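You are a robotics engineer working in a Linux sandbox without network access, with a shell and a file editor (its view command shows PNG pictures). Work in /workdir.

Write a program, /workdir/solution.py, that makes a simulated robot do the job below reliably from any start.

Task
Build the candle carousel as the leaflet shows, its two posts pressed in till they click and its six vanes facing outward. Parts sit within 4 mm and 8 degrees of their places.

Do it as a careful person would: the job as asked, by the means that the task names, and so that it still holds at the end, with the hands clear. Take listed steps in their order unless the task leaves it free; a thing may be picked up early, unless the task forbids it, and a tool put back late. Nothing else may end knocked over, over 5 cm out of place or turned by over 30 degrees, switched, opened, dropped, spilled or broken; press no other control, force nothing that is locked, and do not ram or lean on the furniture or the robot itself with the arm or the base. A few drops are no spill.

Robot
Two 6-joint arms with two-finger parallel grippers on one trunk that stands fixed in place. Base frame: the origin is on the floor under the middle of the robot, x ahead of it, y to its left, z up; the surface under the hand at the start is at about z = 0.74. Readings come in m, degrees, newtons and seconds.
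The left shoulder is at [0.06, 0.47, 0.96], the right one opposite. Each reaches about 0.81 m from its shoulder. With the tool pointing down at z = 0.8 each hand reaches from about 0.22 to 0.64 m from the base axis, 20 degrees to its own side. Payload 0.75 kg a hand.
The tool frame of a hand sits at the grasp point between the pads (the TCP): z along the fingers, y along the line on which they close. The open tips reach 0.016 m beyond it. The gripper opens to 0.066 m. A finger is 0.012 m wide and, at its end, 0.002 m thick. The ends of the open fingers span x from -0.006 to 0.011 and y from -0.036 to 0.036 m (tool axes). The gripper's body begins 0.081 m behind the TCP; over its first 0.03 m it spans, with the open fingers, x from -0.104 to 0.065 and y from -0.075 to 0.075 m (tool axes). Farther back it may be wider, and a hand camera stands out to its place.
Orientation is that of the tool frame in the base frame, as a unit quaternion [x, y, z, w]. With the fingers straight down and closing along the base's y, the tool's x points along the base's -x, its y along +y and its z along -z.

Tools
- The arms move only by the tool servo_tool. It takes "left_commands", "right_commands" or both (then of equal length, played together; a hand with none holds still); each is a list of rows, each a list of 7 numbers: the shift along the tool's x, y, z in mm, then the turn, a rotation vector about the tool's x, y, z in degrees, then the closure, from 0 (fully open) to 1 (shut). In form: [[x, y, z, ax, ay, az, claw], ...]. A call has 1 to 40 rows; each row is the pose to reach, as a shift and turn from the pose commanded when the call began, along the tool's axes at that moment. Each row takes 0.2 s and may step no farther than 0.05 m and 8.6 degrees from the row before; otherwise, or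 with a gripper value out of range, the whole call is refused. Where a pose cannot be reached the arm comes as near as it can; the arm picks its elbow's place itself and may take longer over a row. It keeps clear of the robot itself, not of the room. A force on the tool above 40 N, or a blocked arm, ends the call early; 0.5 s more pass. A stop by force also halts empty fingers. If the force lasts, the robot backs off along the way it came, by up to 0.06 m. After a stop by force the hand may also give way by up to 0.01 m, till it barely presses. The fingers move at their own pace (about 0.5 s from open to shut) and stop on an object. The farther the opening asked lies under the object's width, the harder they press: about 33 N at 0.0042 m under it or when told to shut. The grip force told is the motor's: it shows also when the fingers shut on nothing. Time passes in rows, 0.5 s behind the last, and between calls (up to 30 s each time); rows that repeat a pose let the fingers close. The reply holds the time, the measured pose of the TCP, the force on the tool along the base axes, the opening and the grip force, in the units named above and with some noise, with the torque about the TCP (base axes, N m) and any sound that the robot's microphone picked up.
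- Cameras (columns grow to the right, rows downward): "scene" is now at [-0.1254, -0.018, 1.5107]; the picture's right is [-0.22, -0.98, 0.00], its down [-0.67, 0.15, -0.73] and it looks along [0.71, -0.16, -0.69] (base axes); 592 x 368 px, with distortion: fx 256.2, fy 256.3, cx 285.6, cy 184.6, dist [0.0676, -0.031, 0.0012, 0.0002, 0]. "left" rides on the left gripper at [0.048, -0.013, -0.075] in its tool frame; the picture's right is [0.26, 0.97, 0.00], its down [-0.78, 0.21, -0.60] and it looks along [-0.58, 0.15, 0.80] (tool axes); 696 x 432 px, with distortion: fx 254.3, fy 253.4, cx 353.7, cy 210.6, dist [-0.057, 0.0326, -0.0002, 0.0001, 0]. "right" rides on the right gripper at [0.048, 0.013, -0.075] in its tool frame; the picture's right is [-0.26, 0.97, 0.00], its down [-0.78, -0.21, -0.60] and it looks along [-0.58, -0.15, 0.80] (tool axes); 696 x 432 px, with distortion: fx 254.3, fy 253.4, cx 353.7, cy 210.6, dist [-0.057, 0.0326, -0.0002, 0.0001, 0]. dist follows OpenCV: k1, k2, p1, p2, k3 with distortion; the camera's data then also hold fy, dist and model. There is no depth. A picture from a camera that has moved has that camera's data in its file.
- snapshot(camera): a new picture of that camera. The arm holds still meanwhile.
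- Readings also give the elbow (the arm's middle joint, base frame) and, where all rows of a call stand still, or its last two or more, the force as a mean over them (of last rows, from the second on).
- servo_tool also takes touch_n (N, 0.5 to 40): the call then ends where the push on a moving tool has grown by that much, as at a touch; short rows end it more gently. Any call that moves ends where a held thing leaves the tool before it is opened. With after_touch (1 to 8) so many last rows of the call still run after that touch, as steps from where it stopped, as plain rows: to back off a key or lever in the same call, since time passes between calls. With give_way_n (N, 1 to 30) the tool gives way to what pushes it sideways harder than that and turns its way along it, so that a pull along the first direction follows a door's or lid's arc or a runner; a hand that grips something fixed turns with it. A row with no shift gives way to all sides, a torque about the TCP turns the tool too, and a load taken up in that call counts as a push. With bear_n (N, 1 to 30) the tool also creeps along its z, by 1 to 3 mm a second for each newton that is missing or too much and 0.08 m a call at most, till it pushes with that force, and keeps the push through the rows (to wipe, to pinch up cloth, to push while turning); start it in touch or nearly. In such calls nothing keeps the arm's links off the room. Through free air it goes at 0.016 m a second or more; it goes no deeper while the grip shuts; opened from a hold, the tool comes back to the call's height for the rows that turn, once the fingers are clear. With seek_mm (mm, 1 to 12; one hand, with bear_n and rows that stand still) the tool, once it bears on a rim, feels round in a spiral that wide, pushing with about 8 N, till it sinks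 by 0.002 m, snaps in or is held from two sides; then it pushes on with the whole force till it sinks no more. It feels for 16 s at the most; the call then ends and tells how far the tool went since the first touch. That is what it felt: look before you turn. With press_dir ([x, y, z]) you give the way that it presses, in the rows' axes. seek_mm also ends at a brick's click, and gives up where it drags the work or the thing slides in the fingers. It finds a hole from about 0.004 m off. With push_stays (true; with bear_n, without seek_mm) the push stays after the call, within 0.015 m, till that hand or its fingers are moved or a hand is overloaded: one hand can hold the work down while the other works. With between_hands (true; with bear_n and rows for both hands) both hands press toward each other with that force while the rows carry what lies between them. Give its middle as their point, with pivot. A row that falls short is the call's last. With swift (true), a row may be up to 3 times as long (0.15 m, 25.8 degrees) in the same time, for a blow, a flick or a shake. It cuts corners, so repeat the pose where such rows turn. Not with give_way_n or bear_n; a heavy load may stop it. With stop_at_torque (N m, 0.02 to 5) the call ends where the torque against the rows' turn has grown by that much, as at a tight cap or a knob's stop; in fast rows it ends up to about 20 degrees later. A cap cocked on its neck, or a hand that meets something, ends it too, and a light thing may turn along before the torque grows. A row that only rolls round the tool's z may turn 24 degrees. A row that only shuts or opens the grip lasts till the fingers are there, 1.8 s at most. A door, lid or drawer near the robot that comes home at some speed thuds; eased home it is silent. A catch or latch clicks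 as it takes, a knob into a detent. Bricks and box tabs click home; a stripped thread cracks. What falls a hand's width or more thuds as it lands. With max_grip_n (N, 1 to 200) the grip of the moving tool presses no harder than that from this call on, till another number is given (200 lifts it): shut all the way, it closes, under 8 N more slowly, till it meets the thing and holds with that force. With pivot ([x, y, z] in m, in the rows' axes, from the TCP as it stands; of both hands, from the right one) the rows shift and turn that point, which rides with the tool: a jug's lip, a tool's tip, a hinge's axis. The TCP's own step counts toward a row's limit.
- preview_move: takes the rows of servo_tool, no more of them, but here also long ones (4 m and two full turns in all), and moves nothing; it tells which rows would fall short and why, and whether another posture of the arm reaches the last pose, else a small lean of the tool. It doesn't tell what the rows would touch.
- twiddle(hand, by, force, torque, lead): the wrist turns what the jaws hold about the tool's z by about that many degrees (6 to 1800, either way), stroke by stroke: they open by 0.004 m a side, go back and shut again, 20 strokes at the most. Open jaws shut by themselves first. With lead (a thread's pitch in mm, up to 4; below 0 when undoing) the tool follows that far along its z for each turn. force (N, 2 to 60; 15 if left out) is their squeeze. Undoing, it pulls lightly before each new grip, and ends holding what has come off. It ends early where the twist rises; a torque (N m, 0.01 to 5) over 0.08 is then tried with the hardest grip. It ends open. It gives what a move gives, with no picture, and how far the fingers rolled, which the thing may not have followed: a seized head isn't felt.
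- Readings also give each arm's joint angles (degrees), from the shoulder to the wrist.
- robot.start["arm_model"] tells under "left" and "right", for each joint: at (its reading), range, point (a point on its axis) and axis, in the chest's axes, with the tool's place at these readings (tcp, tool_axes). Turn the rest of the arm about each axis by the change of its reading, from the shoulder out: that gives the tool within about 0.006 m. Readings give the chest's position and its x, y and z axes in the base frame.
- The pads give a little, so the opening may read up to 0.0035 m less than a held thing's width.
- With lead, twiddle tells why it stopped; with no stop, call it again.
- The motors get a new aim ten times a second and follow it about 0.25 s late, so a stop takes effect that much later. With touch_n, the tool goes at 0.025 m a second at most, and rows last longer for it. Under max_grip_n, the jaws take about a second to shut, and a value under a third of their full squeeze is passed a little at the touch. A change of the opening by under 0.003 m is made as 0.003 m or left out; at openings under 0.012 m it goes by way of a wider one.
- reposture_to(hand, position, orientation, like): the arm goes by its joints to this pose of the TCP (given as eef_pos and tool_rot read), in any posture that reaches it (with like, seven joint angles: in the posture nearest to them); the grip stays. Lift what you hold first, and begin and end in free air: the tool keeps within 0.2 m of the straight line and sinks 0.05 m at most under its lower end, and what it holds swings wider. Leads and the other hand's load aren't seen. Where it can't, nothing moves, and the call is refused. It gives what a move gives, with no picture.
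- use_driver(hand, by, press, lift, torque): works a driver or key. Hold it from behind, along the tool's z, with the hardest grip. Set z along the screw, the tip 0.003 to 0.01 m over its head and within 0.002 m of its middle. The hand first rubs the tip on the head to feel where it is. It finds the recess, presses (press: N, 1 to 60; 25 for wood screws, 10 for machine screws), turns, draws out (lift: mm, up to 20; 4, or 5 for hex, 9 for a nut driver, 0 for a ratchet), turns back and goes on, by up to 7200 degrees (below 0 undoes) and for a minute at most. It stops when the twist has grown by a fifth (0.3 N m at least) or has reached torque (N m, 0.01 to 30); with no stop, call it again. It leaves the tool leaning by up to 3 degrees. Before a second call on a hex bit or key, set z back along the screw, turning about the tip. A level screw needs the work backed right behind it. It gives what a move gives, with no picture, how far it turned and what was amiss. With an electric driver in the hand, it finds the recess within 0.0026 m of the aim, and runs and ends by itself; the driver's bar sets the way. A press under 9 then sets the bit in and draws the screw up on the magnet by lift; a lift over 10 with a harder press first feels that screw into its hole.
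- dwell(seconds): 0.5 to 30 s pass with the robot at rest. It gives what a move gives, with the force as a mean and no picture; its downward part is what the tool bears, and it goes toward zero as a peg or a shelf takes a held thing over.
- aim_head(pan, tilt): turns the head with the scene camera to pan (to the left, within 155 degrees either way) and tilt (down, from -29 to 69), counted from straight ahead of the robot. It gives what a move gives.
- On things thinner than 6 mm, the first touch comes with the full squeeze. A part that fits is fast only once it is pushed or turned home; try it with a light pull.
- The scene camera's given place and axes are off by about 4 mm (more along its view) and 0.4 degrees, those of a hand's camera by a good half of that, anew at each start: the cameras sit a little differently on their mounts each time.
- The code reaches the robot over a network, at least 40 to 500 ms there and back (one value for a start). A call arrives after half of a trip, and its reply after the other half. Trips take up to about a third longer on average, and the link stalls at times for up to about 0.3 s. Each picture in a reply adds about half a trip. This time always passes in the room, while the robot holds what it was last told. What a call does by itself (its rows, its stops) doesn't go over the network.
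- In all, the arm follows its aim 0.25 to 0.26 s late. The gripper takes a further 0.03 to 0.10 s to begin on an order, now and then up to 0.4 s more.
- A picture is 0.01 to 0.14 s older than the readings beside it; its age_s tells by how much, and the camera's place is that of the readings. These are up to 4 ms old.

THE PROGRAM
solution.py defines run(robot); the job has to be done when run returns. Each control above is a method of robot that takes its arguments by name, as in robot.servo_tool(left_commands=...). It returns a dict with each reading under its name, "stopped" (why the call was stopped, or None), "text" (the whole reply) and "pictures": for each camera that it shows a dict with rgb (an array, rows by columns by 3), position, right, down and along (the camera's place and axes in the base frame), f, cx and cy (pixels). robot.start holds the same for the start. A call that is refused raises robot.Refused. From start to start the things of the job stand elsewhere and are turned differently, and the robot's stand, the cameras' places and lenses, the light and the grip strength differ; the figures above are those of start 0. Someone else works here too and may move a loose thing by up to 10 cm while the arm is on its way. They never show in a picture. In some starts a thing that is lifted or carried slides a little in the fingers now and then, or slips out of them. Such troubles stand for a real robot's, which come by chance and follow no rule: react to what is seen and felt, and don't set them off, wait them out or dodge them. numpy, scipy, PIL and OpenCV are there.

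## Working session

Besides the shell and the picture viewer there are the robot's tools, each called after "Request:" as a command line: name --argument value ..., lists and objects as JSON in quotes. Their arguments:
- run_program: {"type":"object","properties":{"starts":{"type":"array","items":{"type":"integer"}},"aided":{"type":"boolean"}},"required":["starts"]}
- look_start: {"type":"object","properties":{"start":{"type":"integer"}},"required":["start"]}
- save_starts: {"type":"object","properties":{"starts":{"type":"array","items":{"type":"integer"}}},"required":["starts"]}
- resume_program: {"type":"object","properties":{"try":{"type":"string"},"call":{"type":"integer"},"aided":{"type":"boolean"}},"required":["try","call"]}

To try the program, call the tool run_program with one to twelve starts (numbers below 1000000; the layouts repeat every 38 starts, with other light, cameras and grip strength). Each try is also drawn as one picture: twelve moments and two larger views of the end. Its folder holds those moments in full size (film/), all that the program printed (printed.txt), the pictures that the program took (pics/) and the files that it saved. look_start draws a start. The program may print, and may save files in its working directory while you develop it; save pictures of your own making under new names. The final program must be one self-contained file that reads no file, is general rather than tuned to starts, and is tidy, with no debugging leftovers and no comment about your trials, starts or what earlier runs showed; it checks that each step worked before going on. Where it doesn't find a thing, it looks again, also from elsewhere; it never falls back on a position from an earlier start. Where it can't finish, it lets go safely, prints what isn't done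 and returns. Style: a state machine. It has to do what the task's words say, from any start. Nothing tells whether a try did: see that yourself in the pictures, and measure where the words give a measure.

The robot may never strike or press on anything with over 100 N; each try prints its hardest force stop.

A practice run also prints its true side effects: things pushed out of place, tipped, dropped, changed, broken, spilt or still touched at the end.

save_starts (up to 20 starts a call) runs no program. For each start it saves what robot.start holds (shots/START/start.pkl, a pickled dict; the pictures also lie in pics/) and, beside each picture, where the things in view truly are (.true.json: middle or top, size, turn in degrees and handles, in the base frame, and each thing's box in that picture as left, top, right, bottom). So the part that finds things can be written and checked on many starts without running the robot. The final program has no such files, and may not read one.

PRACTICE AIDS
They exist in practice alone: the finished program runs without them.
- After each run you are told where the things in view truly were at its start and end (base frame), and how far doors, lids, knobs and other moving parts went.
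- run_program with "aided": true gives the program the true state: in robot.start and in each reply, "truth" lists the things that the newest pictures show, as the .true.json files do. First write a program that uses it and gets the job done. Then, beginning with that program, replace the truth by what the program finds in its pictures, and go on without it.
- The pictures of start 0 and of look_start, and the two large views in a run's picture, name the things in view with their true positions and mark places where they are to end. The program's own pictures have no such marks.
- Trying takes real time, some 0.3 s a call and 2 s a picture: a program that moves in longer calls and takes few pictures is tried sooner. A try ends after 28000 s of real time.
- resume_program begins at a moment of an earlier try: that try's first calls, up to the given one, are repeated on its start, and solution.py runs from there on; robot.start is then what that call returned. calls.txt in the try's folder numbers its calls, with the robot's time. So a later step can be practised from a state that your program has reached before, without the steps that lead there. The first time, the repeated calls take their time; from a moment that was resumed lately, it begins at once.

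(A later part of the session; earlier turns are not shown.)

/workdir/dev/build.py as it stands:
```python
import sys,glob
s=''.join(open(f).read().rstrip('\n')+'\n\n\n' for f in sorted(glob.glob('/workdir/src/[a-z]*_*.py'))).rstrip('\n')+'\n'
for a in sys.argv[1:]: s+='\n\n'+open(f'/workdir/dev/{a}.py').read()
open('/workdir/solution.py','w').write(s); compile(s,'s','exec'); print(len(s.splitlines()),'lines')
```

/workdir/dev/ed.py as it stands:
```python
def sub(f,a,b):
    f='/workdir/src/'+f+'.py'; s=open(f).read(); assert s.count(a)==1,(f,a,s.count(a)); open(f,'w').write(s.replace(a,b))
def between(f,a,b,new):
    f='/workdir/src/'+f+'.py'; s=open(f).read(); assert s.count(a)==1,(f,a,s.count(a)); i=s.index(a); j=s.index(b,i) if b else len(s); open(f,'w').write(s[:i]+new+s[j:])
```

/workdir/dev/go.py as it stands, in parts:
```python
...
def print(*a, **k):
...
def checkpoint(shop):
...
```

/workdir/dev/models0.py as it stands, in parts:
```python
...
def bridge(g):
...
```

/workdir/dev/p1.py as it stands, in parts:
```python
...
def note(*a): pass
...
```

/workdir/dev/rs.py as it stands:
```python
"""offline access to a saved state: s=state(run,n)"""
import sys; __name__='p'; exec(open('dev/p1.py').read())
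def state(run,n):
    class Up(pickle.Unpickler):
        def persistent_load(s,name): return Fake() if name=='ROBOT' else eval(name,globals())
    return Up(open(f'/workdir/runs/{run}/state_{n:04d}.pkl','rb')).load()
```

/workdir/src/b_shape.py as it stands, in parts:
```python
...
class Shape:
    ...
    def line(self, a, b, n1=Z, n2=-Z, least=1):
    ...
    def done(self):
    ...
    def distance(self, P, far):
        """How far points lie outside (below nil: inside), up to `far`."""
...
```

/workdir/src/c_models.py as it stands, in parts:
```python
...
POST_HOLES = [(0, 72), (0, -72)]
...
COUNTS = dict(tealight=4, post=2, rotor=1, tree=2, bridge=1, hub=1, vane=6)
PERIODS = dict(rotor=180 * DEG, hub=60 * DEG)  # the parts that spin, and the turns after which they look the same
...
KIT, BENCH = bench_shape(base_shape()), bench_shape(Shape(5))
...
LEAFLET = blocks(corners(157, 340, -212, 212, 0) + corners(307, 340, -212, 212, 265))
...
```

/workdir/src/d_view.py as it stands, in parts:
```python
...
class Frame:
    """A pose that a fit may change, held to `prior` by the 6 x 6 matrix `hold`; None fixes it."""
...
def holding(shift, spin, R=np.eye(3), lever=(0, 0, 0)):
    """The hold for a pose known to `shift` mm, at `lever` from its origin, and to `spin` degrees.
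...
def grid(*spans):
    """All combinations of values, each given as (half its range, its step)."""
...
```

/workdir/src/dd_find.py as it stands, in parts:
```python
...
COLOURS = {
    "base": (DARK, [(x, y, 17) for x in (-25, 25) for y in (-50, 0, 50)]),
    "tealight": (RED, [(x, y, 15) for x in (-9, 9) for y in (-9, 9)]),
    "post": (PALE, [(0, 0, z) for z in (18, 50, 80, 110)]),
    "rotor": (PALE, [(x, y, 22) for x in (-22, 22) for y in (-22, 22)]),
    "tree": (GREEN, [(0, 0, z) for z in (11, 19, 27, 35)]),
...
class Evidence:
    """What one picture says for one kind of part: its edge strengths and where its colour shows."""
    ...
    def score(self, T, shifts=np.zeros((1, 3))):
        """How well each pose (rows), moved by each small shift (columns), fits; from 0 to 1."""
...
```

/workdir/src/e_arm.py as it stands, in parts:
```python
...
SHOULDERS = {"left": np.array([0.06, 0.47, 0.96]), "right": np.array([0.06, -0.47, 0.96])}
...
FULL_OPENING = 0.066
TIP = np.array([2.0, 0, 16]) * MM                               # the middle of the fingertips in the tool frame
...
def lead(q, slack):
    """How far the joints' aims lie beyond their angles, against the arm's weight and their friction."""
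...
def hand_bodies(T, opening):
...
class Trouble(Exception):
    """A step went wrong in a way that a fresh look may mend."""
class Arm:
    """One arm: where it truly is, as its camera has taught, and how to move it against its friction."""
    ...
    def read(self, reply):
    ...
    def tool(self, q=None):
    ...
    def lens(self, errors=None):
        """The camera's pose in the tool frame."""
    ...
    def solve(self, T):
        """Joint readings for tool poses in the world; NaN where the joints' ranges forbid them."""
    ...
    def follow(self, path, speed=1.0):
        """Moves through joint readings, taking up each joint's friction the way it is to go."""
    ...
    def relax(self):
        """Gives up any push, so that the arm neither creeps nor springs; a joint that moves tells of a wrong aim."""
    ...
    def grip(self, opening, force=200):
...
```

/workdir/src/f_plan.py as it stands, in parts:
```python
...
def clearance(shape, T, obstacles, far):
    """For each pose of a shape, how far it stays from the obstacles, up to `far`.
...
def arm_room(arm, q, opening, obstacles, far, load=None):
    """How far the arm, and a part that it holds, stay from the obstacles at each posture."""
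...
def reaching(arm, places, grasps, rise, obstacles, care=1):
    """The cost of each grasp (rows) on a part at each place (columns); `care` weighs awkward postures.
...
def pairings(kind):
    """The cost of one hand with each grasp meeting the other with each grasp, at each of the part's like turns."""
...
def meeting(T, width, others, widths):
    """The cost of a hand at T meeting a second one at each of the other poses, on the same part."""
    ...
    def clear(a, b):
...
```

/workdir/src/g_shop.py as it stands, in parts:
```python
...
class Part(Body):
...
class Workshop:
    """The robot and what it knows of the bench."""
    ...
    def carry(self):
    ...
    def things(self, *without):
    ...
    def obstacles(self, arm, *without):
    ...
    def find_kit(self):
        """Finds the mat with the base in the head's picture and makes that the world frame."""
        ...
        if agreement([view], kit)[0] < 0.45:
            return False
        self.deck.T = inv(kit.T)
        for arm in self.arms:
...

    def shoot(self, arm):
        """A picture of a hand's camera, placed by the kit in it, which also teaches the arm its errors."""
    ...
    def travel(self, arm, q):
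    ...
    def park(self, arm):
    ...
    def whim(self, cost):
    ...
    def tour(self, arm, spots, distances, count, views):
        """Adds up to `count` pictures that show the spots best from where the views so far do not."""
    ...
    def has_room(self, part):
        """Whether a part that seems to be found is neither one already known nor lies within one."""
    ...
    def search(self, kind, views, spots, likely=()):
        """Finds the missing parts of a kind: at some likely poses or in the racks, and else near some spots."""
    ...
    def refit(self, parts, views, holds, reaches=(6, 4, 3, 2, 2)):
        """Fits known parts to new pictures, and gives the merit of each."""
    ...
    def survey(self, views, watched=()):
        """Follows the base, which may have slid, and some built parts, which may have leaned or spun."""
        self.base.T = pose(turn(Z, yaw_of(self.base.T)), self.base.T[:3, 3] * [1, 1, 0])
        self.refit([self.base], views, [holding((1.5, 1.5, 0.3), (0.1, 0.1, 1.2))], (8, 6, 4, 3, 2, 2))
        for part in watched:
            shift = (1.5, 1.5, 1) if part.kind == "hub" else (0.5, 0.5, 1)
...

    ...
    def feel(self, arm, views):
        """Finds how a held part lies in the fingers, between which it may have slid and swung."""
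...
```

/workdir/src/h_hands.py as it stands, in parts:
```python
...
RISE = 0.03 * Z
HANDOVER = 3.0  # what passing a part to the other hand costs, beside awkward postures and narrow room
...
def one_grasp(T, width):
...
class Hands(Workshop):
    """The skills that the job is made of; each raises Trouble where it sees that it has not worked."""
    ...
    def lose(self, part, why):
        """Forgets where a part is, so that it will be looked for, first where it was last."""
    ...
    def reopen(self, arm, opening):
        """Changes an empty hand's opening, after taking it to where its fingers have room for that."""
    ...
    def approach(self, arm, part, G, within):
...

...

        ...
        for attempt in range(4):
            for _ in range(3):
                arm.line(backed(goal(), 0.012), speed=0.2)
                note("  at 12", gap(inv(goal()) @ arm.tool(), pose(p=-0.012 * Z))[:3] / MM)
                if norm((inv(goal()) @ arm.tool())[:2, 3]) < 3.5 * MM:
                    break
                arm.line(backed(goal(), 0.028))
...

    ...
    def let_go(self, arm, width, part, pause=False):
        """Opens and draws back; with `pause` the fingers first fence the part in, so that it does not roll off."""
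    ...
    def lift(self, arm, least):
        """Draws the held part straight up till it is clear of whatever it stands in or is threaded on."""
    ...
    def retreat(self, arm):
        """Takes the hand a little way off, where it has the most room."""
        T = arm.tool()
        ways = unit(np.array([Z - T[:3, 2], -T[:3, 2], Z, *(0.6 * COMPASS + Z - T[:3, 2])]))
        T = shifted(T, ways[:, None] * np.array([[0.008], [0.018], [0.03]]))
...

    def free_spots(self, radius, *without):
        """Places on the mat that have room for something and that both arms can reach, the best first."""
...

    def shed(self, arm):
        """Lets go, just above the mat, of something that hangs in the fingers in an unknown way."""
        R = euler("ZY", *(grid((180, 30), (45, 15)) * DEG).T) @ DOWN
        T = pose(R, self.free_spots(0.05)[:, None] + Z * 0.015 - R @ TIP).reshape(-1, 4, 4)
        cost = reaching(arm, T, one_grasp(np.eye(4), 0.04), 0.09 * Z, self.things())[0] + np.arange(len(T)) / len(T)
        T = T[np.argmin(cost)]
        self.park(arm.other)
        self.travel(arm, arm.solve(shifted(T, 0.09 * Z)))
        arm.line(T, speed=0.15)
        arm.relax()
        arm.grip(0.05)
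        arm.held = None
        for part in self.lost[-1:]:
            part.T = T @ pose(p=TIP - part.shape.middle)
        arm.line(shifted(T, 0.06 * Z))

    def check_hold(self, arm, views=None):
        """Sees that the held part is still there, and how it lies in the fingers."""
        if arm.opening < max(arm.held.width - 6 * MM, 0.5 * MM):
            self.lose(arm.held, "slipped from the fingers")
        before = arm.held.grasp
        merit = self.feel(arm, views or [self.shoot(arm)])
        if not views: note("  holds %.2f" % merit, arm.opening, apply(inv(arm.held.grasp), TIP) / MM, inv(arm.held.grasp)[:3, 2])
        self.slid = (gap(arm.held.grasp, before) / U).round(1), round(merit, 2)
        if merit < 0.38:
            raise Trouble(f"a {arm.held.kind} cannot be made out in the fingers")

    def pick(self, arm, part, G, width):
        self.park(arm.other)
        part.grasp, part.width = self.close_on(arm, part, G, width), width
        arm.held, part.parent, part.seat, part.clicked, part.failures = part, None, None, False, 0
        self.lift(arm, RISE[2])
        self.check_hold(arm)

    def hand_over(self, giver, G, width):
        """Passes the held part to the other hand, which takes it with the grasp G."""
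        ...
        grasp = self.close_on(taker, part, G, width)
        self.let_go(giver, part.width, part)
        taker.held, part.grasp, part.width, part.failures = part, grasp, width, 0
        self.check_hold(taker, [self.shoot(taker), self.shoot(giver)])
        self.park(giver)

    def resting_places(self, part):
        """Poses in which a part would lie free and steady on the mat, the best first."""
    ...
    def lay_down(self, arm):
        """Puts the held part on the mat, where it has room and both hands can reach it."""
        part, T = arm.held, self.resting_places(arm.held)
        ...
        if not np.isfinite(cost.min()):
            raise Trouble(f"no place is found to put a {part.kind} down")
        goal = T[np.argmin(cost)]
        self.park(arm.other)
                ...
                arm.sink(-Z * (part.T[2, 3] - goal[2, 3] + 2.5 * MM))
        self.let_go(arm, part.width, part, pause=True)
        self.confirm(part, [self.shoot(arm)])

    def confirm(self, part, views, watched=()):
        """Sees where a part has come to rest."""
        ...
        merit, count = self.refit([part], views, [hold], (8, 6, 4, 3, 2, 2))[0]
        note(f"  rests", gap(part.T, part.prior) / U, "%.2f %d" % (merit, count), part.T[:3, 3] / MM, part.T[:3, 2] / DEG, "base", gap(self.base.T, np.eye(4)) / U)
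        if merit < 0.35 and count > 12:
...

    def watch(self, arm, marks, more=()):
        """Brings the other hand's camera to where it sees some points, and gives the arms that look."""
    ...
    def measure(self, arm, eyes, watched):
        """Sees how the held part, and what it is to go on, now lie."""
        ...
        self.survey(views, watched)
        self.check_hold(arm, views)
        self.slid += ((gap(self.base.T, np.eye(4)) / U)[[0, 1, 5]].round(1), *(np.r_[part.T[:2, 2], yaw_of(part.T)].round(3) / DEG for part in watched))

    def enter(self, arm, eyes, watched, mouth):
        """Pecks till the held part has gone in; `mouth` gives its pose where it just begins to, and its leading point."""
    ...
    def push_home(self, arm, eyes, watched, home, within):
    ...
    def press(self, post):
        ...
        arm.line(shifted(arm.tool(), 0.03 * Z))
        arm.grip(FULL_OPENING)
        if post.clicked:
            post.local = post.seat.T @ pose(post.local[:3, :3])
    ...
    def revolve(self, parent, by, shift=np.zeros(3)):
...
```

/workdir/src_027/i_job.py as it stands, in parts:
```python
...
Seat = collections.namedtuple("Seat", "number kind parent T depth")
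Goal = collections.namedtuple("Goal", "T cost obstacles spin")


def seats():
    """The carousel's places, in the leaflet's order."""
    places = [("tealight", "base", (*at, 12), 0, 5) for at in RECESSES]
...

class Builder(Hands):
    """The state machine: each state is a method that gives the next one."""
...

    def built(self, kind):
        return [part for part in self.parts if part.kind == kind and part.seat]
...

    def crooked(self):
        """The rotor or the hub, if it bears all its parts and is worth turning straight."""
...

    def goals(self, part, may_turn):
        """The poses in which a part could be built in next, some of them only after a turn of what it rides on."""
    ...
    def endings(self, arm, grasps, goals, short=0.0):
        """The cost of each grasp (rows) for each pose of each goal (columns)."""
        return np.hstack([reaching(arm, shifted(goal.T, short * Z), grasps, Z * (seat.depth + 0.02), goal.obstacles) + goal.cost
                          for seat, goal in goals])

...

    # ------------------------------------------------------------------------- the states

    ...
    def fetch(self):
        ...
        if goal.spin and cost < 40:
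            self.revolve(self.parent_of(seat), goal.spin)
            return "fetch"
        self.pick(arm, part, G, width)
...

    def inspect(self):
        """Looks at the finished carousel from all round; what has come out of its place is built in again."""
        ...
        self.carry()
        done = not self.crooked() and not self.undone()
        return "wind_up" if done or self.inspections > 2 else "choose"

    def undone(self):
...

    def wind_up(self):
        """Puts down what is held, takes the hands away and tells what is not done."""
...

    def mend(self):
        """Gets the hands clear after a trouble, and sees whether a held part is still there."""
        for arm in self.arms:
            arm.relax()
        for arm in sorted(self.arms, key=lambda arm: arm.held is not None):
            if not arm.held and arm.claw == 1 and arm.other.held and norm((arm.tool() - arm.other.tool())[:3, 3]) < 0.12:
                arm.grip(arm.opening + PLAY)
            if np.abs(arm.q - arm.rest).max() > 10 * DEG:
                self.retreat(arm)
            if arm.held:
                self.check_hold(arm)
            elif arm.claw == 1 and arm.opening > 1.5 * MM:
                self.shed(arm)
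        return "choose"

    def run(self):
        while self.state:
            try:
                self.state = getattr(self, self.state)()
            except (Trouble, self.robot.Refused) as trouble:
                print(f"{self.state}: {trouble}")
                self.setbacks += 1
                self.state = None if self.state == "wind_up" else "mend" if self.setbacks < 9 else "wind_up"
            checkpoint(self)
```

```bash
cd /workdir; cat > /tmp/e.py <<'E'
exec(open('/workdir/dev/ed.py').read())
H='h_hands'
between(H,'    def shed(','    def pick(','''    def shed(self, arm):
        """Lets go, just above the mat, of a part that cannot be laid down in a known way."""
        part, R = arm.held, euler("ZY", *(grid((180, 30), (45, 15)) * DEG).T) @ DOWN
        height = np.maximum(-((apply(part.grasp, part.shape.corners) - TIP) @ R[:, 2].T).min(0), 0.015)
        T = pose(R, self.free_spots(0.05, part)[:, None] + np.outer(height, Z) - R @ TIP).reshape(-1, 4, 4)
        cost = reaching(arm, T, one_grasp(np.eye(4), 0.04), 0.05 * Z, self.things(part))[0]
        T = T[np.argmin(cost + np.linspace(0, 1, len(T)) + 30 * T[:, 2, 3])]
        self.park(arm.other)
        self.travel(arm, arm.solve(shifted(T, 0.05 * Z)))
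        arm.line(T, speed=0.15)
        self.let_go(arm, part.width + PLAY, part)
        self.lose(part, "had to be left on the mat")

    def check_grip(self, arm):
        if arm.opening < 1.5 * MM and arm.held.width > 5 * MM:
            self.lose(arm.held, "slipped from the fingers")

    def made_out(self, arm, views):
        """Sees how the held part lies in the fingers, and tells whether that is clear."""
        self.check_grip(arm)
        before = arm.held.grasp
        merit = self.feel(arm, views)
        if self.state != "build_in": note("  holds %.2f" % merit, arm.opening, apply(inv(arm.held.grasp), TIP) / MM, inv(arm.held.grasp)[:3, 2])
        self.slid = (gap(arm.held.grasp, before) / U).round(1), round(merit, 2)
        return merit > (0.38 if arm.opening > arm.held.width - 6 * MM else 0.6)

    def check_hold(self, *arms):
        """Looks at the part in the first arm's hand, with the cameras of all of them."""
        if not self.made_out(arms[0], [self.shoot(arm) for arm in arms]):
            raise Trouble(f"a {arms[0].held.kind} cannot be made out in the fingers")

''')
sub(H,'''        self.let_go(giver, part.width, part)
        taker.held, part.grasp, part.width, part.failures = part, grasp, width, 0
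        self.check_hold(taker, [self.shoot(taker), self.shoot(giver)])''','''        giver.held, taker.held, given = None, part, part.width
        part.grasp, part.width, part.failures = grasp, width, 0
        self.let_go(giver, given, part)
        self.check_hold(taker, giver)''')
sub(H,'''        self.check_hold(arm, views)
        self.slid +=''','''        if not self.made_out(arm, views):
            raise Trouble(f"a {arm.held.kind} cannot be made out in the fingers")
        self.slid +=''')
sub(H,'''        """Takes the hand a little way off, where it has the most room."""
        T = arm.tool()
''','''        """Takes a hand that is close to something a little way off, where it has the most room."""
        if arm_room(arm, arm.q[None], arm.opening, self.obstacles(arm), 0.015, arm.held)[0] > 0.014:
            return
        T = arm.tool()
''')
sub(H,'''        """Puts the held part on the mat, where it has room and both hands can reach it."""''','''        """Puts the held part on the mat, where it has room and both hands can reach it; tells whether it could."""''')
sub(H,'''            raise Trouble(f"no place is found to put a {part.kind} down")
''','''            return False
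''')
sub(H,'''        self.let_go(arm, part.width, part, pause=True)
        self.confirm(part, [self.shoot(arm)])
''','''        self.let_go(arm, part.width, part, pause=True)
        self.confirm(part, [self.shoot(arm)])
        return True
''')
sub('g_shop','''        self.refit([self.base], views, [holding((1.5, 1.5, 0.3), (0.1, 0.1, 1.2))], (8, 6, 4, 3, 2, 2))
        for part in watched:''','''        hold = holding((1.5, 1.5, 0.3), (0.1, 0.1, 1.2))
        merit, count = self.refit([self.base], views, [hold], (8, 6, 4, 3, 2, 2))[0]
        self.base_merit = round(merit, 2), int(count)
        if merit < 0.35 and count > 80:
            near, evidence = self.base.T, [Evidence(view, "base", [self.kit], 3) for view in views[:6]]
            T = shifted(near, grid((0.11, 0.004), (0.11, 0.004), (0, 1)))
            T = T[np.argmax(sum(each.score(T)[:, 0] for each in evidence))] @ pose(turn(Z, np.arange(-60, 61, 2) * DEG))
            self.base.T = T[np.argmax(sum(each.marks(T) for each in evidence))]
            better, count = self.refit([self.base], views, [hold / 4], (10, 8, 6, 4, 3, 2, 2))[0]
            note("  base sought", merit, better, count, gap(self.base.T, near) / U)
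            self.base.T = self.base.T if better > 0.6 and count > 80 else near
            self.carry()
        for part in watched:''')
sub('g_shop','''        """Follows the base, which may have slid, and some''','''        """Follows the base, which may have slid or been moved, and some''')
sub(H,'''"base", gap(self.base.T, np.eye(4)) / U)''','''"base", self.base_merit, gap(self.base.T, np.eye(4)) / U)''')

J='i_job'
between(J,'class Builder(Hands):','    def built(','''def top_of(part):
    return apply(part.T, Z * part.shape.high[2])


class Builder(Hands):
    """The state machine: each state is a method that gives the next one."""

    def __init__(self, robot):
        super().__init__(robot)
        self.located = False
        self.kind = None    # of the leaflet's step at hand
        self.target = None  # the seat that the held part is to go in, and its turn there
        self.turnings = collections.Counter()
        self.inspections = 0
        self.state = "choose"

''')
between(J,'    def crooked(','    def goals(','''    def drift(self, part):
        """How far the hub stands beside the base's axis, as it does when the posts lean."""
        return (part.T - self.base.T)[:3, 3] * [1, 1, 0] * (part.kind == "hub")

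    def crooked(self):
        """The rotor or the hub, if it bears all its parts and is worth setting straight."""
        return next((part for kind, riding in (("rotor", "tree"), ("hub", "vane")) for part in self.built(kind)
                     if (abs(self.askew(kind, part.T)) > 4 * DEG or norm(self.drift(part)) > 3 * MM)
                     and not self.open_seats(riding) and self.turnings[kind] < 5), None)

    def sits(self, part, seat):
        """Whether a part lies in a seat, but for a turn that leaves it looking the same."""
        off = gap(inv(self.home(seat)) @ part.T, np.eye(4))
        if norm(off[:3]) < 0.02: note("  seated", part.kind, off / U)
        above = 7 * MM if part.kind == "post" else 2.8 * MM
        beside = 7 * MM if part.kind in ("bridge", "hub") else 4.5 * MM
        tilt = angle(part.T[:3, 2], self.home(seat)[:3, 2])
        turned = norm(off[3:]) if part.kind == "vane" else 0
        return norm(off[:2]) < beside and -4 * MM < off[2] < above and tilt < 7 * DEG and turned < 20 * DEG

    def settle(self, part):
        """Counts a part as built in, if it lies in an open seat."""
        for seat in self.open_seats(part.kind):
            if (seat.parent == "base" or self.built(seat.parent)) and self.sits(part, seat):
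                part.seat, part.parent, part.failures = seat, self.parent_of(seat), 0
                part.local = inv(part.parent.T) @ part.T
                return True
        return False

    def start_afresh(self):
        self.setbacks = 0
        for arm in self.arms:
            arm.mishaps = []

    def pegs(self, bridge):
        """The pose in which the tilted bridge just meets a post, first with its lower end and then with the other."""
        holes = np.c_[POST_HOLES, (0, 0)] * MM
        tops = np.array(sorted(map(top_of, self.built("post")), key=lambda top: -top @ bridge.T[:3, 1]))
        levels = (apply(bridge.T, holes) - tops)[:, 2]
        lower = np.argmin(levels)
        k = lower if levels[lower] > -2.5 * MM else 1 - lower
        along = unit((tops[0] - tops[1]) * [1, 1, 0])
        R = np.array([np.cross(along, Z), along, Z]).T @ turn(X, (4 if lower else -4) * DEG)
        return pose(R, tops[k] - R @ holes[k]), holes[k]

''')
sub(J,'''        return np.hstack([reaching(arm, shifted(goal.T, short * Z), grasps, Z * (seat.depth + 0.02), goal.obstacles) + goal.cost
                          for seat, goal in goals])''','''        return np.hstack([reaching(arm, shifted(goal.T, short * Z), grasps, Z * (seat.depth + 0.02), goal.obstacles, 1.8)
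                          + goal.cost for seat, goal in goals])''')
between(J,'    # ------------------------------------------------------------------------- the states','    def inspect(','''    def picking(self, part, later):
        """The best way to pick a part up, given what each arm's grasps cost later on."""
        grasps, spins = GRASPS[part.kind], SYMMETRY[part.kind]
        cost = np.array([reaching(arm, part.T @ spins, grasps, RISE, self.things(part)) for arm in self.arms])
        cost = self.whim(cost + later[..., None])
        a, i, k = np.unravel_index(np.argmin(cost), cost.shape)
        return Picking(cost[a, i, k], part, a, i, spins[k] @ grasps.T[i], grasps.width[i])

    # ------------------------------------------------------------------------- the states

    def choose(self):
        """Finds what is to be done next."""
        self.carry()
        self.kind = next((kind for kind in COUNTS if self.open_seats(kind)), None)
        if not self.located:
            return "look_round"
        if self.holder():
            return "deliver" if self.holder().held.kind == self.kind else "set_down"
        if self.lost:
            return "seek"
        if not all(post.clicked for post in self.built("post")):
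            return "click"
        if self.crooked():
            return "align"
        if self.kind is None:
            return "inspect"
        return "fetch" if self.loose(self.kind) else "take_stock"

    def look_round(self):
        for arm in self.arms:
            arm.follow([arm.rest])
        for pan, tilt in ((0, 52), (-10, 46), (10, 56)):
            self.robot.aim_head(pan=pan, tilt=tilt)
            self.located = self.find_kit()
            if self.located:
                return "choose"
        raise Trouble("the mat with the base is not in sight")

    def take_stock(self):
        """Looks over the whole bench for the parts that are not known."""
        views, spots = [], grid((0.24, 0.04), (0.42, 0.04), (0, 1))
        spots = spots[LEAFLET.distance(spots + Z * 0.015, 0.01) > 0]
        for count, distances in ((9, (0.22, 0.27)), (4, (0.18, 0.24))):
            for arm in self.arms:
                self.park(arm.other)
                self.reopen(arm, FULL_OPENING)
                self.tour(arm, spots[spots[:, 1] * SHOULDERS[arm.side][1] > -0.01] + Z * 0.015, distances, count, views)
            kinds = sorted(COUNTS, key=lambda kind: kind not in ("post", "tree", "bridge"))
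            if all([self.search(kind, views, spots, self.likely(kind)) for kind in kinds]):
                break
        note([(p.kind, np.rint(p.T[:3, 3] / MM).tolist()) for p in self.parts])
        self.unknown, self.lost, self.kit.shape = [], [], BENCH
        for part in self.loose(self.kind):
            self.settle(part)
        if self.open_seats(self.kind) and not self.loose(self.kind):
            raise Trouble(f"a {self.kind} is not found")
        return "choose"

    def seek(self):
        """Looks for a lost part round where it was last seen, and else all over the bench."""
        lost = self.lost[-1]
        near = apply(lost.T, lost.shape.middle) * [1, 1, 0]
        views, spots = [], near + grid((0.12, 0.04), (0.12, 0.04), (0, 1))
        for arm in sorted(self.arms, key=lambda arm: norm(arm.stand[:3, 3] - near)):
            self.park(arm.other)
            self.reopen(arm, FULL_OPENING)
            self.tour(arm, spots + Z * 0.015, (0.18, 0.24), 4, views)
            self.survey(views, self.built("rotor") + self.built("hub"))
            if self.search(lost.kind, views, spots, self.likely(lost.kind)):
                note("  found", self.parts[-1].T[:3, 3] / MM, self.parts[-1].T[:3, 2], lost.T[:3, 3] / MM)
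                self.lost.pop()
                self.settle(self.parts[-1])
                return "choose"
        return "take_stock"

    def fetch(self):
        """Picks up the part that is easiest to build in, or first turns what it is to ride on."""
        parts = self.loose(self.kind)
        parts = [part for part in parts if norm((part.T - self.base.T)[:2, 3]) < 0.09] or parts
        goals = self.goals(parts[0], may_turn=True)
        later, where = self.prospects(self.kind, goals)
        later = np.minimum(later, 40 + GRASPS[self.kind].cost)
        best = min((self.picking(part, later) for part in parts), key=lambda picking: picking.cost)
        note("fetch", self.kind, self.arms[best.arm].side, best.cost, best.part.T[:3, 3] / MM, apply(best.G, TIP) / MM, best.G[:3, 2], (best.part.T @ best.G)[:3, 2])
        if not np.isfinite(best.cost):
            return "make_way"
        seat, goal = goals[where[best.arm, best.grasp]]
        if goal.spin and best.cost < 40:
            self.turnings["for a " + self.kind] += 1
            self.revolve(self.parent_of(seat), goal.spin)
            return "fetch"
        self.pick(self.arms[best.arm], best.part, best.G, best.width)
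        return "deliver"

    def make_way(self):
        """Picks up a loose part that keeps the hands from the one that is due, to put it aside."""
        options = [(np.inf, ())]
        for part in self.loose(self.kind):
            near = [other for other in self.parts if not other.seat and other is not part]
            near.sort(key=lambda other: norm((other.T - part.T)[:2, 3]))
            for blockers in (some for n in (1, 2, 4) for some in itertools.combinations(near[:4], n)):
                cost = [reaching(arm, part.T @ SYMMETRY[part.kind], GRASPS[part.kind], RISE, self.things(part, *blockers))
                        for arm in self.arms]
                options.append((np.min(cost) + 6 * len(blockers), blockers))
        pickings = []
        for blocker in min(options, key=lambda option: option[0])[1]:
            grasps, places = GRASPS[blocker.kind], self.resting_places(blocker)
            places = places[::1 + len(places) // 60]
            later = [reaching(arm, places, grasps, RISE, self.things(blocker)).min(1, initial=np.inf) for arm in self.arms]
            pickings.append(self.picking(blocker, grasps.cost + later))
        best = min(pickings, key=lambda picking: picking.cost, default=None)
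        if best is None or not np.isfinite(best.cost):
            raise Trouble(f"no hand reaches a {self.kind}")
        note("aside", best.part.kind, self.arms[best.arm].side, best.cost, best.part.T[:3, 3] / MM, apply(best.G, TIP) / MM, best.G[:3, 2])
        self.pick(self.arms[best.arm], best.part, best.G, best.width)
        self.setbacks += 1
        return "set_down"

    def set_down(self):
        if not self.lay_down(self.holder()):
            self.shed(self.holder())
        return "choose"

    def deliver(self):
        """Builds the held part in, or else passes it to the other hand, or else puts it down."""
        arm = self.holder()
        part, grasps = arm.held, GRASPS[arm.held.kind]
        goals, held = self.goals(part, may_turn=False), one_grasp(inv(part.grasp), part.width)
        direct = self.whim(self.endings(arm, held, goals, 2 * MM)[0])
        direct += np.inf if part.width < 0.005 or part.failures > 1 else 0
        others = pairings(part.kind)[1][None] @ grasps.T[:, None]
        passed = np.full(others.shape[:2], np.inf)
        if direct.min() > HANDOVER and part.kind != "tealight":
            later = self.prospects(part.kind, goals)[0][self.arms.index(arm.other)]
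            passed = self.whim(HANDOVER + later[:, None] + meeting(held.T[0], part.width, others, grasps.width[:, None]))
        note("deliver", direct.min(), passed.min())
        if min(direct.min(), passed.min()) > 30:
            self.setbacks += 1
            return "set_down"
        if passed.min() < direct.min():
            i, k = np.unravel_index(np.argmin(passed), passed.shape)
            self.hand_over(arm, others[i, k], grasps.width[i])
            return "deliver"
        n, k = divmod(np.argmin(direct), len(SYMMETRY[part.kind]))
        self.target = goals[n][0], SYMMETRY[part.kind][k]
        return "build_in"

    def build_in(self):
        """Brings the held part over its place, threads it in, lets go and sees that it sits."""
        arm, (seat, spin) = self.holder(), self.target
        part, parent, clicks = arm.held, self.parent_of(seat), self.clicks()
        watched = [parent] if parent.kind in PERIODS else self.built("rotor")

        def home():
            return self.home(seat) @ spin

        def mouth():
            if part.kind in ("bridge", "hub"):
                return pose(home()[:3, :3], top_of(self.built("rotor")[0])), np.zeros(3)
            return home() @ pose(p=Z * seat.depth), np.zeros(3)

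        arm.venture = home() @ inv(part.grasp)
        part.failures += 1
        self.park(arm.other)
        self.travel(arm, arm.solve(mouth()[0] @ pose(p=Z * 0.025) @ inv(part.grasp)))
        arm.line(mouth()[0] @ pose(p=Z * 0.012) @ inv(part.grasp))
        arm.relax()
        marks = apply(mouth()[0], np.vstack([FOOT, np.array(COLOURS[part.kind][1]) * MM]))
        if part.kind == "bridge":
            marks = np.vstack([marks] + [top_of(post) + FOOT[::3] for post in self.built("post")])
        eyes = self.watch(arm, marks, hand_bodies(arm.venture, arm.opening + PLAY))
        self.measure(arm, eyes, watched)
        note("  above", eyes[-1].side, *self.slid)
        self.enter(arm, eyes, watched, mouth)
        if part.kind == "bridge":
            watched = self.built("post")
            arm.line(shifted(self.pegs(part)[0], Z * 0.008) @ inv(part.grasp), speed=0.1)
            arm.relax()
            self.measure(arm, eyes, watched)
            self.enter(arm, eyes, watched, lambda: self.pegs(part))
        above = self.push_home(arm, eyes, watched, home, (3 if part.kind == "post" else 1.3) * MM)
        if above > max(seat.depth - 7 * MM, 2.8 * MM):
            raise Trouble(f"a {part.kind} sticks on its way in")
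        self.let_go(arm, part.width, part)
        part.clicked = self.clicks() > clicks
        self.confirm(part, [self.shoot(eye) for eye in eyes], watched)
        if not self.settle(part):
            raise Trouble(f"a {part.kind} does not sit in its place")
        self.start_afresh()
        return "choose"

    def click(self):
        """Presses a post home. One that stays silent under the full force twice stands upside down."""
        post = next(post for post in self.built("post") if not post.clicked)
        self.press(post)
        if not post.clicked:
            if post.failures > 1:
                post.T, post.seat, post.parent = pose(post.T[:3, :3] @ turn(X, np.pi), top_of(post)), None, None
            raise Trouble("a post did not click")
        self.start_afresh()
        return "choose"

    def align(self):
        """Sets the rotor or the hub the way the leaflet shows it."""
        part = self.crooked()
        self.turnings[part.kind] += 1
        self.revolve(part, -self.askew(part.kind, part.T), -self.drift(part))
        return "choose"

''')
sub(J,'''            self.turnings["for a " + self.kind] += 1
            self.revolve(self.parent_of(seat), goal.spin)
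            return "fetch"''','''            self.revolve(self.parent_of(seat), goal.spin)
            return "choose"''')
sub(J,'''    def start_afresh(self):''','''    def likely(self, kind):
        """The poses at which a lost part of a kind is looked for first."""
        last = [part.T for part in self.lost if part.kind == kind]
        return last + [self.home(seat) for seat in self.open_seats(kind)
                       if last and (seat.parent == "base" or self.built(seat.parent))]

    def start_afresh(self):''')
sub(J,'''Goal = collections.namedtuple("Goal", "T cost obstacles spin")
''','''Goal = collections.namedtuple("Goal", "T cost obstacles spin")
Picking = collections.namedtuple("Picking", "cost part arm grasp G width")
FOOT = np.vstack([TURNS[::4, :3, 0] * r + Z * z for r, z in ((5, 1), (5, 9), (14, 6))]) * MM  # points round a part's foot
PATIENCE = 14  # so many setbacks in one step, or twenty times as many states, end the job
''')
sub(J,'''            arm.grip(FULL_OPENING)
            for kind in ("tree", "vane"):''','''            self.reopen(arm, FULL_OPENING)
            for kind in ("tree", "vane"):''')
sub(J,'''        done = not self.crooked() and not self.undone()
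''','''        done = not self.crooked() and not self.undone()
        note("inspected", [(p.kind, (p.T[:3, 3] / MM).round(1).tolist(), round(yaw_of(p.T) / DEG, 1)) for p in (self.base, *spinning)])
''')
between(J,'    def wind_up(',None,'''    def mend(self):
        """Gets the hands clear after a trouble, and sees whether a held part is still there."""
        for arm in self.arms:
            arm.relax()
            if arm.held:
                self.check_grip(arm)
            elif arm.claw == 1 and arm.opening > 0.5 * MM:
                arm.grip(arm.opening + PLAY)
        for arm in sorted(self.arms, key=lambda arm: arm.held is not None):
            with contextlib.suppress(Trouble):
                if arm.held and clearance(arm.held.shape, arm.held.T[None], self.things(arm.held), 0.01)[0] < 4 * MM:
                    self.lift(arm, 0.01)
            with contextlib.suppress(Trouble):
                self.retreat(arm)
        arm = self.holder()
        return "examine" if arm and not self.made_out(arm, [self.shoot(arm)]) else "choose"

    def examine(self):
        """Looks at a doubtfully held part in the open, with both cameras."""
        arm = self.holder()
        self.park(arm.other)
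        self.park(arm)
        eyes = self.watch(arm, apply(arm.tool(), TIP) + 3 * FOOT - 0.015 * Z)
        if not self.made_out(arm, [self.shoot(eye) for eye in eyes]):
            self.shed(arm)
        return "choose"

    def wind_up(self):
        """Puts down what is held, takes the hands away and tells what is not done."""
        with contextlib.suppress(Exception):
            self.mend()
        for step in (self.set_down, self.set_down):
            with contextlib.suppress(Exception):
                if self.holder():
                    step()
        for arm in self.arms:
            with contextlib.suppress(Exception):
                self.park(arm)
        print("Not done: " + ", ".join(self.undone()) if self.undone() else "The carousel is built.")
        return None

    def run(self):
        while self.state:
            self.states += 1
            for arm in self.arms:
                arm.venture = None
            try:
                self.state = getattr(self, self.state)()
            except Exception as trouble:
                if not isinstance(trouble, Trouble): note(traceback.format_exc())
                print(f"{self.state}: {trouble}")
                for arm in self.arms:
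                    arm.mishaps += [] if arm.venture is None else [arm.venture]
                self.setbacks += 1
                self.state = "mend"
            if self.state and (self.setbacks > PATIENCE or self.states > 60 * PATIENCE):
                self.state = "wind_up"
            checkpoint(self)
''')
sub(J,'''PATIENCE = 14  # so many setbacks in one step, or twenty times as many states, end the job
''','''MOST_SETBACKS = 16  # in one step
MOST_STATES = 600   # in the whole job
''')
sub(J,'self.setbacks > PATIENCE or self.states > 60 * PATIENCE','self.setbacks > MOST_SETBACKS or self.states > MOST_STATES')
sub(J,'''        self.state = "choose"

    def built''','''        self.state, self.states = "choose", 0

    def built''')
sub(J,'''        for step in (self.set_down, self.set_down):
            with contextlib.suppress(Exception):
                if self.holder():
                    step()
''','''        for _ in range(3):
            with contextlib.suppress(Exception):
                if self.holder():
                    self.set_down()
''')
E
python /tmp/e.py && python dev/build.py spy go cfg; cat dev/lib2.py | head -20; grep -B2 "not where it was" runs/02[4-7]*/notes.txt | cut -c1-170
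```

```text
2451 lines
import sys,pickle,json,time,os,glob
sys.path.insert(0,'/workdir/dev')
for f in sorted(glob.glob('/workdir/src/[a-y]*_*.py')): exec(compile(open(f).read(),f,'exec'))
from mont import mont
np.set_printoptions(precision=2,suppress=True,linewidth=200)
U=np.array([MM]*3+[DEG]*3)
def overlay(v,bodies,others=(),s=2,crop=None,flip=True):
    im=cv2.resize(v.rgb[...,::-1],None,fx=s,fy=s,interpolation=cv2.INTER_CUBIC)
    for b in bodies:
        _,P,t,w=v.edges_of(b,(*bodies,*others))
        for (u,vv),ww in zip((v.project(P)[0]+.5)*s-.5,w): cv2.circle(im,(int(u*16),int(vv*16)),16 if s>1.5 else 10,(255,0,255) if ww>.5 else (255,100,0),-1,cv2.LINE_AA,4)
    if crop is not None:
        c,r=crop; c=np.clip(np.array(c),r,v.size-r); im=im[int((c[1]-r)*s):int((c[1]+r)*s),int((c[0]-r)*s):int((c[0]+r)*s)]
    return im[::-1,::-1].copy() if flip else im
runs/027_start10/notes.txt-fetch tealight left [40.3  inf] [-116.94  353.36   -5.27] [1.45 0.39 7.4 ] [ 0.48  0.13 -0.87] [ 0.13 -0.05 -0.99]
runs/027_start10/notes.txt-  sees tealight [-1.75 -1.9   0.43  0.33  0.23 -0.16] 0.27 39
runs/027_start10/notes.txt:!! fetch: a tealight is not where it was
--
runs/027_start19/notes.txt-fetch rotor left [0.93  inf] [-13.01 385.97 -10.86] [ 1.93  3.34 80.4 ] [ 0.32  0.56 -0.77] [-0.43  0.2  -0.88]
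runs/027_start19/notes.txt-  sees rotor [-0.28  0.64 -0.07  0.23 -0.38 -1.8 ] 0.18 147
runs/027_start19/notes.txt:!! fetch: a rotor is not where it was
--
runs/027_start2/notes.txt-press left 0.040 [ 0.13 -0.04 -0.99]
runs/027_start2/notes.txt-  sees post [ 3.78 -2.24 -0.33 -1.79 -2.69 -0.02] 0.33 107
runs/027_start2/notes.txt:!! click: a post is not where it was
--
runs/027_start2/notes.txt-  at 12 [-0.79 -0.4   0.48]
runs/027_start2/notes.txt-  sees post [-0.14  1.05  0.3   0.19  0.58  0.04] 0.28 98
runs/027_start2/notes.txt:!! fetch: a post is not where it was
--
runs/027_start2/notes.txt-  at 12 [-0.12 -0.79  0.13]
runs/027_start2/notes.txt-  sees post [-0.73  1.88 -0.83  1.13  1.62  0.12] 0.31 97
runs/027_start2/notes.txt:!! fetch: a post is not where it was
--
runs/027_start2/notes.txt-press left 0.040 [ 0.13  0.04 -0.99]
runs/027_start2/notes.txt-  sees post [ 1.23 -1.98 -0.01 -0.27 -1.76  0.17] 0.27 118
runs/027_start2/notes.txt:!! click: a post is not where it was
```

```bash
cd /workdir; grep -A7 "not where it was" runs/027_start10/notes.txt runs/027_start19/notes.txt -h | grep -v '^==' | cut -c1-170; grep -h "^\[(" runs/027_start10/notes.txt | head -1 | cut -c1-900; OMP_NUM_THREADS=1 timeout 550 python dev/p1.py "[('post',4),('rotor',6),('tree',7),('tree',8),('bridge',9),('hub',10)]"
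```

```text
!! fetch: a tealight is not where it was
fetch tealight left [40.29   inf] [-119.23  350.69   -0.12] [1.3  0.75 7.4 ] [ 0.43  0.25 -0.87] [-0.16 -0.04 -0.99]
  sees tealight [-0.08 -0.32 -1.95  1.2   0.11 -0.08] 0.73 40
--
!! fetch: a rotor is not where it was
fetch rotor left [1.24  inf] [ -9.03 408.69  -7.95] [ 1.93  3.34 80.4 ] [ 0.32  0.56 -0.77] [-0.51 -0.   -0.86]
  sees rotor [-0.69  0.12 -0.65  0.04  0.95  1.08] 0.68 152
[('post', [101.0, 270.0, 3.0]), ('post', [101.0, 320.0, 4.0]), ('tree', [99.0, 165.0, 5.0]), ('tree', [100.0, 215.0, 6.0]), ('bridge', [110.0, -225.0, 12.0]), ('tealight', [-73.0, 213.0, -0.0]), ('tealight', [-160.0, -37.0, -0.0]), ('tealight', [-164.0, 184.0, -0.0]), ('tealight', [-117.0, 353.0, -5.0]), ('rotor', [189.0, 310.0, -0.0]), ('hub', [15.0, 175.0, 0.0]), ('vane', [-172.0, -215.0, 2.0]), ('vane', [18.0, -178.0, 3.0]), ('vane', [-79.0, -266.0, 8.0]), ('vane', [-107.0, -331.0, 7.0]), ('vane', [-182.0, -101.0, 7.0]), ('vane', [-79.0, -266.0, 8.0])]
post 4 -0.158 1.5 pick L 0.5 [  4   0 100]/[ 0.6  0.  -0.8] end 0.9 spin 0 5s
post 4 -0.108 1.0 pick L 0.6 [  4   0 100]/[ 0.6  0.  -0.8] end 0.4 spin 0 0s
post 4 -0.058 0.2 pick L 0.0 [ 2  0 99]/[ 0.3  0.  -0.9] end 0.2 spin 0 0s
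post 4 -0.008 0.1 pick L 0.0 [ 2  0 99]/[ 0.3  0.  -0.9] end 0.1 spin 0 0s
post 4 0.042 0.1 pick L 0.0 [ 2  0 99]/[ 0.3  0.  -0.9] end 0.1 spin 0 0s
rotor 6 -0.158 5.1 pick R 1.7 [-5  0 82]/[-0.9  0.  -0.5] end 3.4 spin 0 1s
rotor 6 -0.108 5.2 pick L 0.7 [-5  0 82]/[-0.9  0.  -0.5] end 4.5 spin 0 0s
rotor 6 -0.058 2.9 pick L 0.8 [ 4  0 80]/[ 0.6  0.  -0.8] end 2.1 spin 0 0s
rotor 6 -0.008 3.1 pick L 0.0 [ 2  0 79]/[ 0.3  0.  -0.9] end 3.1 spin 0 0s
rotor 6 0.042 1.2 pick L 0.0 [-2  0 79]/[-0.3  0.  -0.9] end 1.2 spin 0 0s
tree 7 -0.158 7.9 pick L 0.9 [ 4  0 34]/[ 0.8  0.  -0.6] end 7.0 spin 59 15s
tree 7 -0.108 4.7 pick L 0.4 [ 3  0 33]/[ 0.6  0.  -0.8] end 4.3 spin 59 4s
tree 7 -0.058 4.1 pick L 0.0 [ 2  0 33]/[ 0.5  0.  -0.9] end 4.1 spin 59 4s
tree 7 -0.008 3.9 pick L 0.0 [ 2  0 32]/[ 0.3  0.  -0.9] end 3.9 spin 59 4s
tree 7 0.042 3.9 pick L 0.0 [ 2  0 32]/[ 0.3  0.  -0.9] end 3.9 spin 59 4s
tree 8 -0.158 9.1 pick L 1.0 [ 4  0 34]/[ 0.8  0.  -0.6] end 8.1 spin -119 3s
tree 8 -0.108 5.9 pick L 0.6 [ 3  0 33]/[ 0.6  0.  -0.8] end 5.3 spin -119 2s
tree 8 -0.058 4.9 pick L 0.1 [ 2  0 33]/[ 0.5  0.  -0.9] end 4.8 spin -90 2s
tree 8 -0.008 4.4 pick L 0.0 [ 2  0 32]/[ 0.3  0.  -0.9] end 4.4 spin -90 3s
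tree 8 0.042 4.2 pick L 0.0 [ 2  0 32]/[ 0.3  0.  -0.9] end 4.2 spin -59 3s
bridge 9 -0.158 0.4 pick R 0.2 [0 0 2]/[ 0.  0. -1.] end 0.2 spin 0 1s
bridge 9 -0.108 0.7 pick R 0.3 [ 0 -1  2]/[-0.  -0.3 -1. ] end 0.3 spin 0 0s
bridge 9 -0.058 1.1 pick R 0.3 [ 0 24  2]/[-0.  -0.3 -1. ] end 0.8 spin 0 0s
bridge 9 -0.008 1.3 pick R 0.5 [ 0 -1  3]/[-0.  -0.5 -0.9] end 0.7 spin 0 0s
bridge 9 0.042 2.1 pick R 0.9 [0 1 3]/[ 0.   0.7 -0.7] end 1.2 spin 0 0s
hub 10 -0.158 2.4 pick R 1.2 [-3  0 20]/[-0.6  0.  -0.8] end 1.2 spin 0 1s
hub 10 -0.108 3.4 pick L 1.1 [ 4  0 21]/[ 0.8  0.  -0.6] end 2.3 spin 0 0s
hub 10 -0.058 2.0 pick L 1.0 [ 4  0 21]/[ 0.8  0.  -0.6] end 1.0 spin 0 0s
hub 10 -0.008 1.0 pick L 0.6 [ 2  0 20]/[ 0.5  0.  -0.9] end 0.4 spin 0 0s
hub 10 0.042 0.4 pick L 0.2 [ 2  0 19]/[ 0.3  0.  -0.9] end 0.3 spin 0 0s
```

```bash
cd /workdir; cat > dev/dry.py <<'E'
"""dry.py RUN N [x y]: the state machine from a saved state with a perfect robot and no pictures; optionally moves a tealight"""
exec(open('dev/rs.py').read())
import traceback
LOG=[]
def note(*a):
    if a[0] in('fetch','aside','revolve','press','deliver') or 'Traceback' in str(a[0]): LOG.append(a)
def checkpoint(s):
    for a in LOG:
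        if a[0]=='fetch': print('\n%s %s %.1f'%(a[1],a[2][0],a[3]),np.rint(a[5]).astype(int),a[7].round(1),end=' ')
        elif a[0]=='deliver': print('d%.1f/%.1f'%a[1:3],end=' ')
        elif a[0]=='revolve': print('rev %d*%s %s %s %.1f'%(a[2],a[3],a[4][0],a[5],a[6]),end=' ')
        elif a[0]=='press': print('press %.1f'%a[2],end=' ')
        else: print(*a,end=' ')
    LOG.clear(); sys.stdout.flush()
    if s.setbacks>5: s.state=None
CALLS=[0]
class Fake(Fake):
    def dwell(s,**k): pass
def send(arm,goals):
    arm.aim=np.array(goals[-1]); q=arm.aim
    for _ in range(4): q=arm.aim-lead(q,arm.slack)
    arm.q=q; CALLS[0]+=1
def grip(arm,opening,force=200):
    arm.claw=float(np.clip(1-opening/FULL_OPENING,0,1)); arm.opening=opening; CALLS[0]+=1
    if opening==0 and S.state!='click': arm.opening=S.w-.001
def bear(arm,force): arm.clicks+=norm(force)>15; arm.reply={arm.side+'_mean force':0}
Arm.send,Arm.grip,Arm.bear=send,grip,bear; Arm.relax=lambda arm:None
_close=Hands.close_on
def close_on(s,arm,part,G,width): s.w=width; return _close(s,arm,part,G,width)
Hands.close_on=close_on
def refit(s,parts,*a,**k):
    for p in parts: p.prior=p.T
    return [(1,100)]*len(parts)
def shoot(s,arm): CALLS[0]+=1; return Frame(arm.tool()@arm.lens())
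Workshop.shoot=shoot; Workshop.refit=refit; Workshop.find_spin=lambda *a:None; Workshop.feel=lambda s,*a:(s.carry(),1)[1]
def push_home(s,arm,eyes,watched,home,within): arm.line(home()@inv(arm.held.grasp)); return 0
Hands.push_home=push_home
def upgraded(old):
    s=Builder(Fake()); s.deck.T=old.deck.T; s.unknown=[]; s.kit.shape=BENCH; s.located=True
    for a,b in zip(s.arms,old.arms): a.stand,a.errors,a.doubt,a.q,a.opening=b.stand,b.errors,b.doubt,b.q,b.opening; a.aim=a.q
    for p in old.parts:
        p=Part(p.kind,p.T)
        if p.kind=='tree' and p.T[2,2]>.9: p.T[2,3]=.009
        if s.has_room(p): s.parts.append(p)
    return s
if sys.argv[0].endswith('dry.py'):
    S=upgraded(state(sys.argv[1],int(sys.argv[2]))); t=time.time()
    if len(sys.argv)>3:
        S.loose('tealight')[-1].T=pose(p=(float(sys.argv[3])*MM,float(sys.argv[4])*MM,0))
    def take_stock(s): s.setbacks=9; print('\nmissing',s.kind); return 'choose'
    Builder.take_stock=take_stock
    S.run(); print('calls',CALLS,'cpu %.0f'%(time.time()-t))
E
export OMP_NUM_THREADS=1; (timeout 560 python dev/dry.py 027_start9 43 > /tmp/a.txt 2>&1 &  timeout 560 python dev/dry.py 027_start19 43 > /tmp/b.txt 2>&1; wait); cat /tmp/a.txt /tmp/b.txt | cut -c1-260
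```

```text
tealight r 0.3 [0 0 9] [ 0. -0. -1.] d0.0/inf 
tealight l 1.9 [0 0 9] [ 0.2  0.4 -0.9] d0.1/inf 
tealight l 40.1 [0 0 7] [-0. -0. -1.] dinf/inf 
tealight r 0.6 [0 0 9] [ 0.   0.2 -1. ] d0.1/inf 
tealight l inf [1 0 9] [-0.1 -0.8 -0.6] aside post left 2.2062820069076414 [100.43 320.48   3.98] [-0.   -5.91 83.96] [-0.   -0.98 -0.17] 
tealight l inf [1 0 9] [-0.1 -0.8 -0.6] aside post left 2.4556458336833016 [100.65 269.92   3.35] [-0.  -5.2 57. ] [-0.   -0.87 -0.5 ] 
tealight l 41.0 [1 2 8] [ 0.5 -0.4 -0.8] dinf/inf 
tealight r 1.8 [0 0 9] [ 0.3 -0.1 -0.9] d0.2/inf 
post l 4.0 [ 0 -6 34] [ 0.1 -0.2 -1. ] dinf/3.1 d0.0/inf press 0.4 
post l inf [ 0  0 41] [ 0.5 -0.9 -0. ] make_way: no hand reaches a post

post l inf [ 0  0 41] [ 0.5 -0.9 -0. ] make_way: no hand reaches a post

post l inf [ 0  0 41] [ 0.5 -0.9 -0. ] make_way: no hand reaches a post

post l inf [ 0  0 41] [ 0.5 -0.9 -0. ] make_way: no hand reaches a post

post l inf [ 0  0 41] [ 0.5 -0.9 -0. ] make_way: no hand reaches a post

post l inf [ 0  0 41] [ 0.5 -0.9 -0. ] make_way: no hand reaches a post
calls [216] cpu 31

tealight l 0.5 [0 0 9] [ 0.1 -0.2 -1. ] d0.0/inf 
tealight l 1.5 [0 0 9] [ 0.  0. -1.] d0.3/inf 
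tealight l 1.9 [0 0 9] [-0.4 -0.3 -0.9] d0.1/inf 
tealight l 4.0 [ 0 -1  9] [-0.5 -0.5 -0.7] d1.7/inf build_in: a tealight does not find its way in
d4.4/inf build_in: a tealight does not find its way in
dinf/inf 
tealight r 1.6 [0 0 9] [ 0.1  0.3 -0.9] d0.8/inf 
post l 0.1 [ 2 -1 99] [ 0.3 -0.1 -0.9] d0.0/inf press 0.2 
post l 1.1 [ 0 -4 55] [-0.  -0.6 -0.8] d0.3/inf press 0.2 
rotor l 2.9 [ 4  1 80] [ 0.   0.3 -0.9] d2.1/inf 
tree l 0.7 [ 1 -1 32] [ 0.3 -0.2 -0.9] d0.4/inf 
tree l 5.3 [ 2 -1 33] [ 0.4 -0.2 -0.9] rev -119*0.5 r rotor 2.0 
tree l 4.2 [ 2 -1 33] [ 0.4 -0.2 -0.9] rev -59*1 r rotor 2.0 
tree l 0.7 [ 2 -1 33] [ 0.4 -0.2 -0.9] d0.4/inf rev 74*1 r rotor 9.1 
bridge r 1.3 [0 1 3] [ 0.   0.5 -0.9] d0.6/inf build_in: a bridge does not find its way in
d3.4/5.7 build_in: a bridge does not find its way in
dinf/6.4 d2.6/inf 
hub l 1.3 [-3  0 20] [-0.4 -0.5 -0.8] d0.4/inf 
vane l 3.8 [50  3 27] [ 0.2 -0.4 -0.9] dinf/3.1 d0.0/inf 
vane r 4.1 [50  3 27] [ 0.4 -0.4 -0.8] dinf/3.3 d0.2/inf 
vane r 4.4 [ 0  0 30] [-0.5 -0.  -0.9] d3.9/6.9 
vane r 4.7 [50  3 27] [-0.2 -0.2 -1. ] dinf/3.9 d0.7/inf 
vane r 5.6 [49  2 27] [-0.3 -0.4 -0.9] dinf/4.7 d0.2/inf 
vane r 4.7 [ 0 -1 31] [-0.7  0.1 -0.7] d2.9/inf The carousel is built.
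calls [849] cpu 94
```

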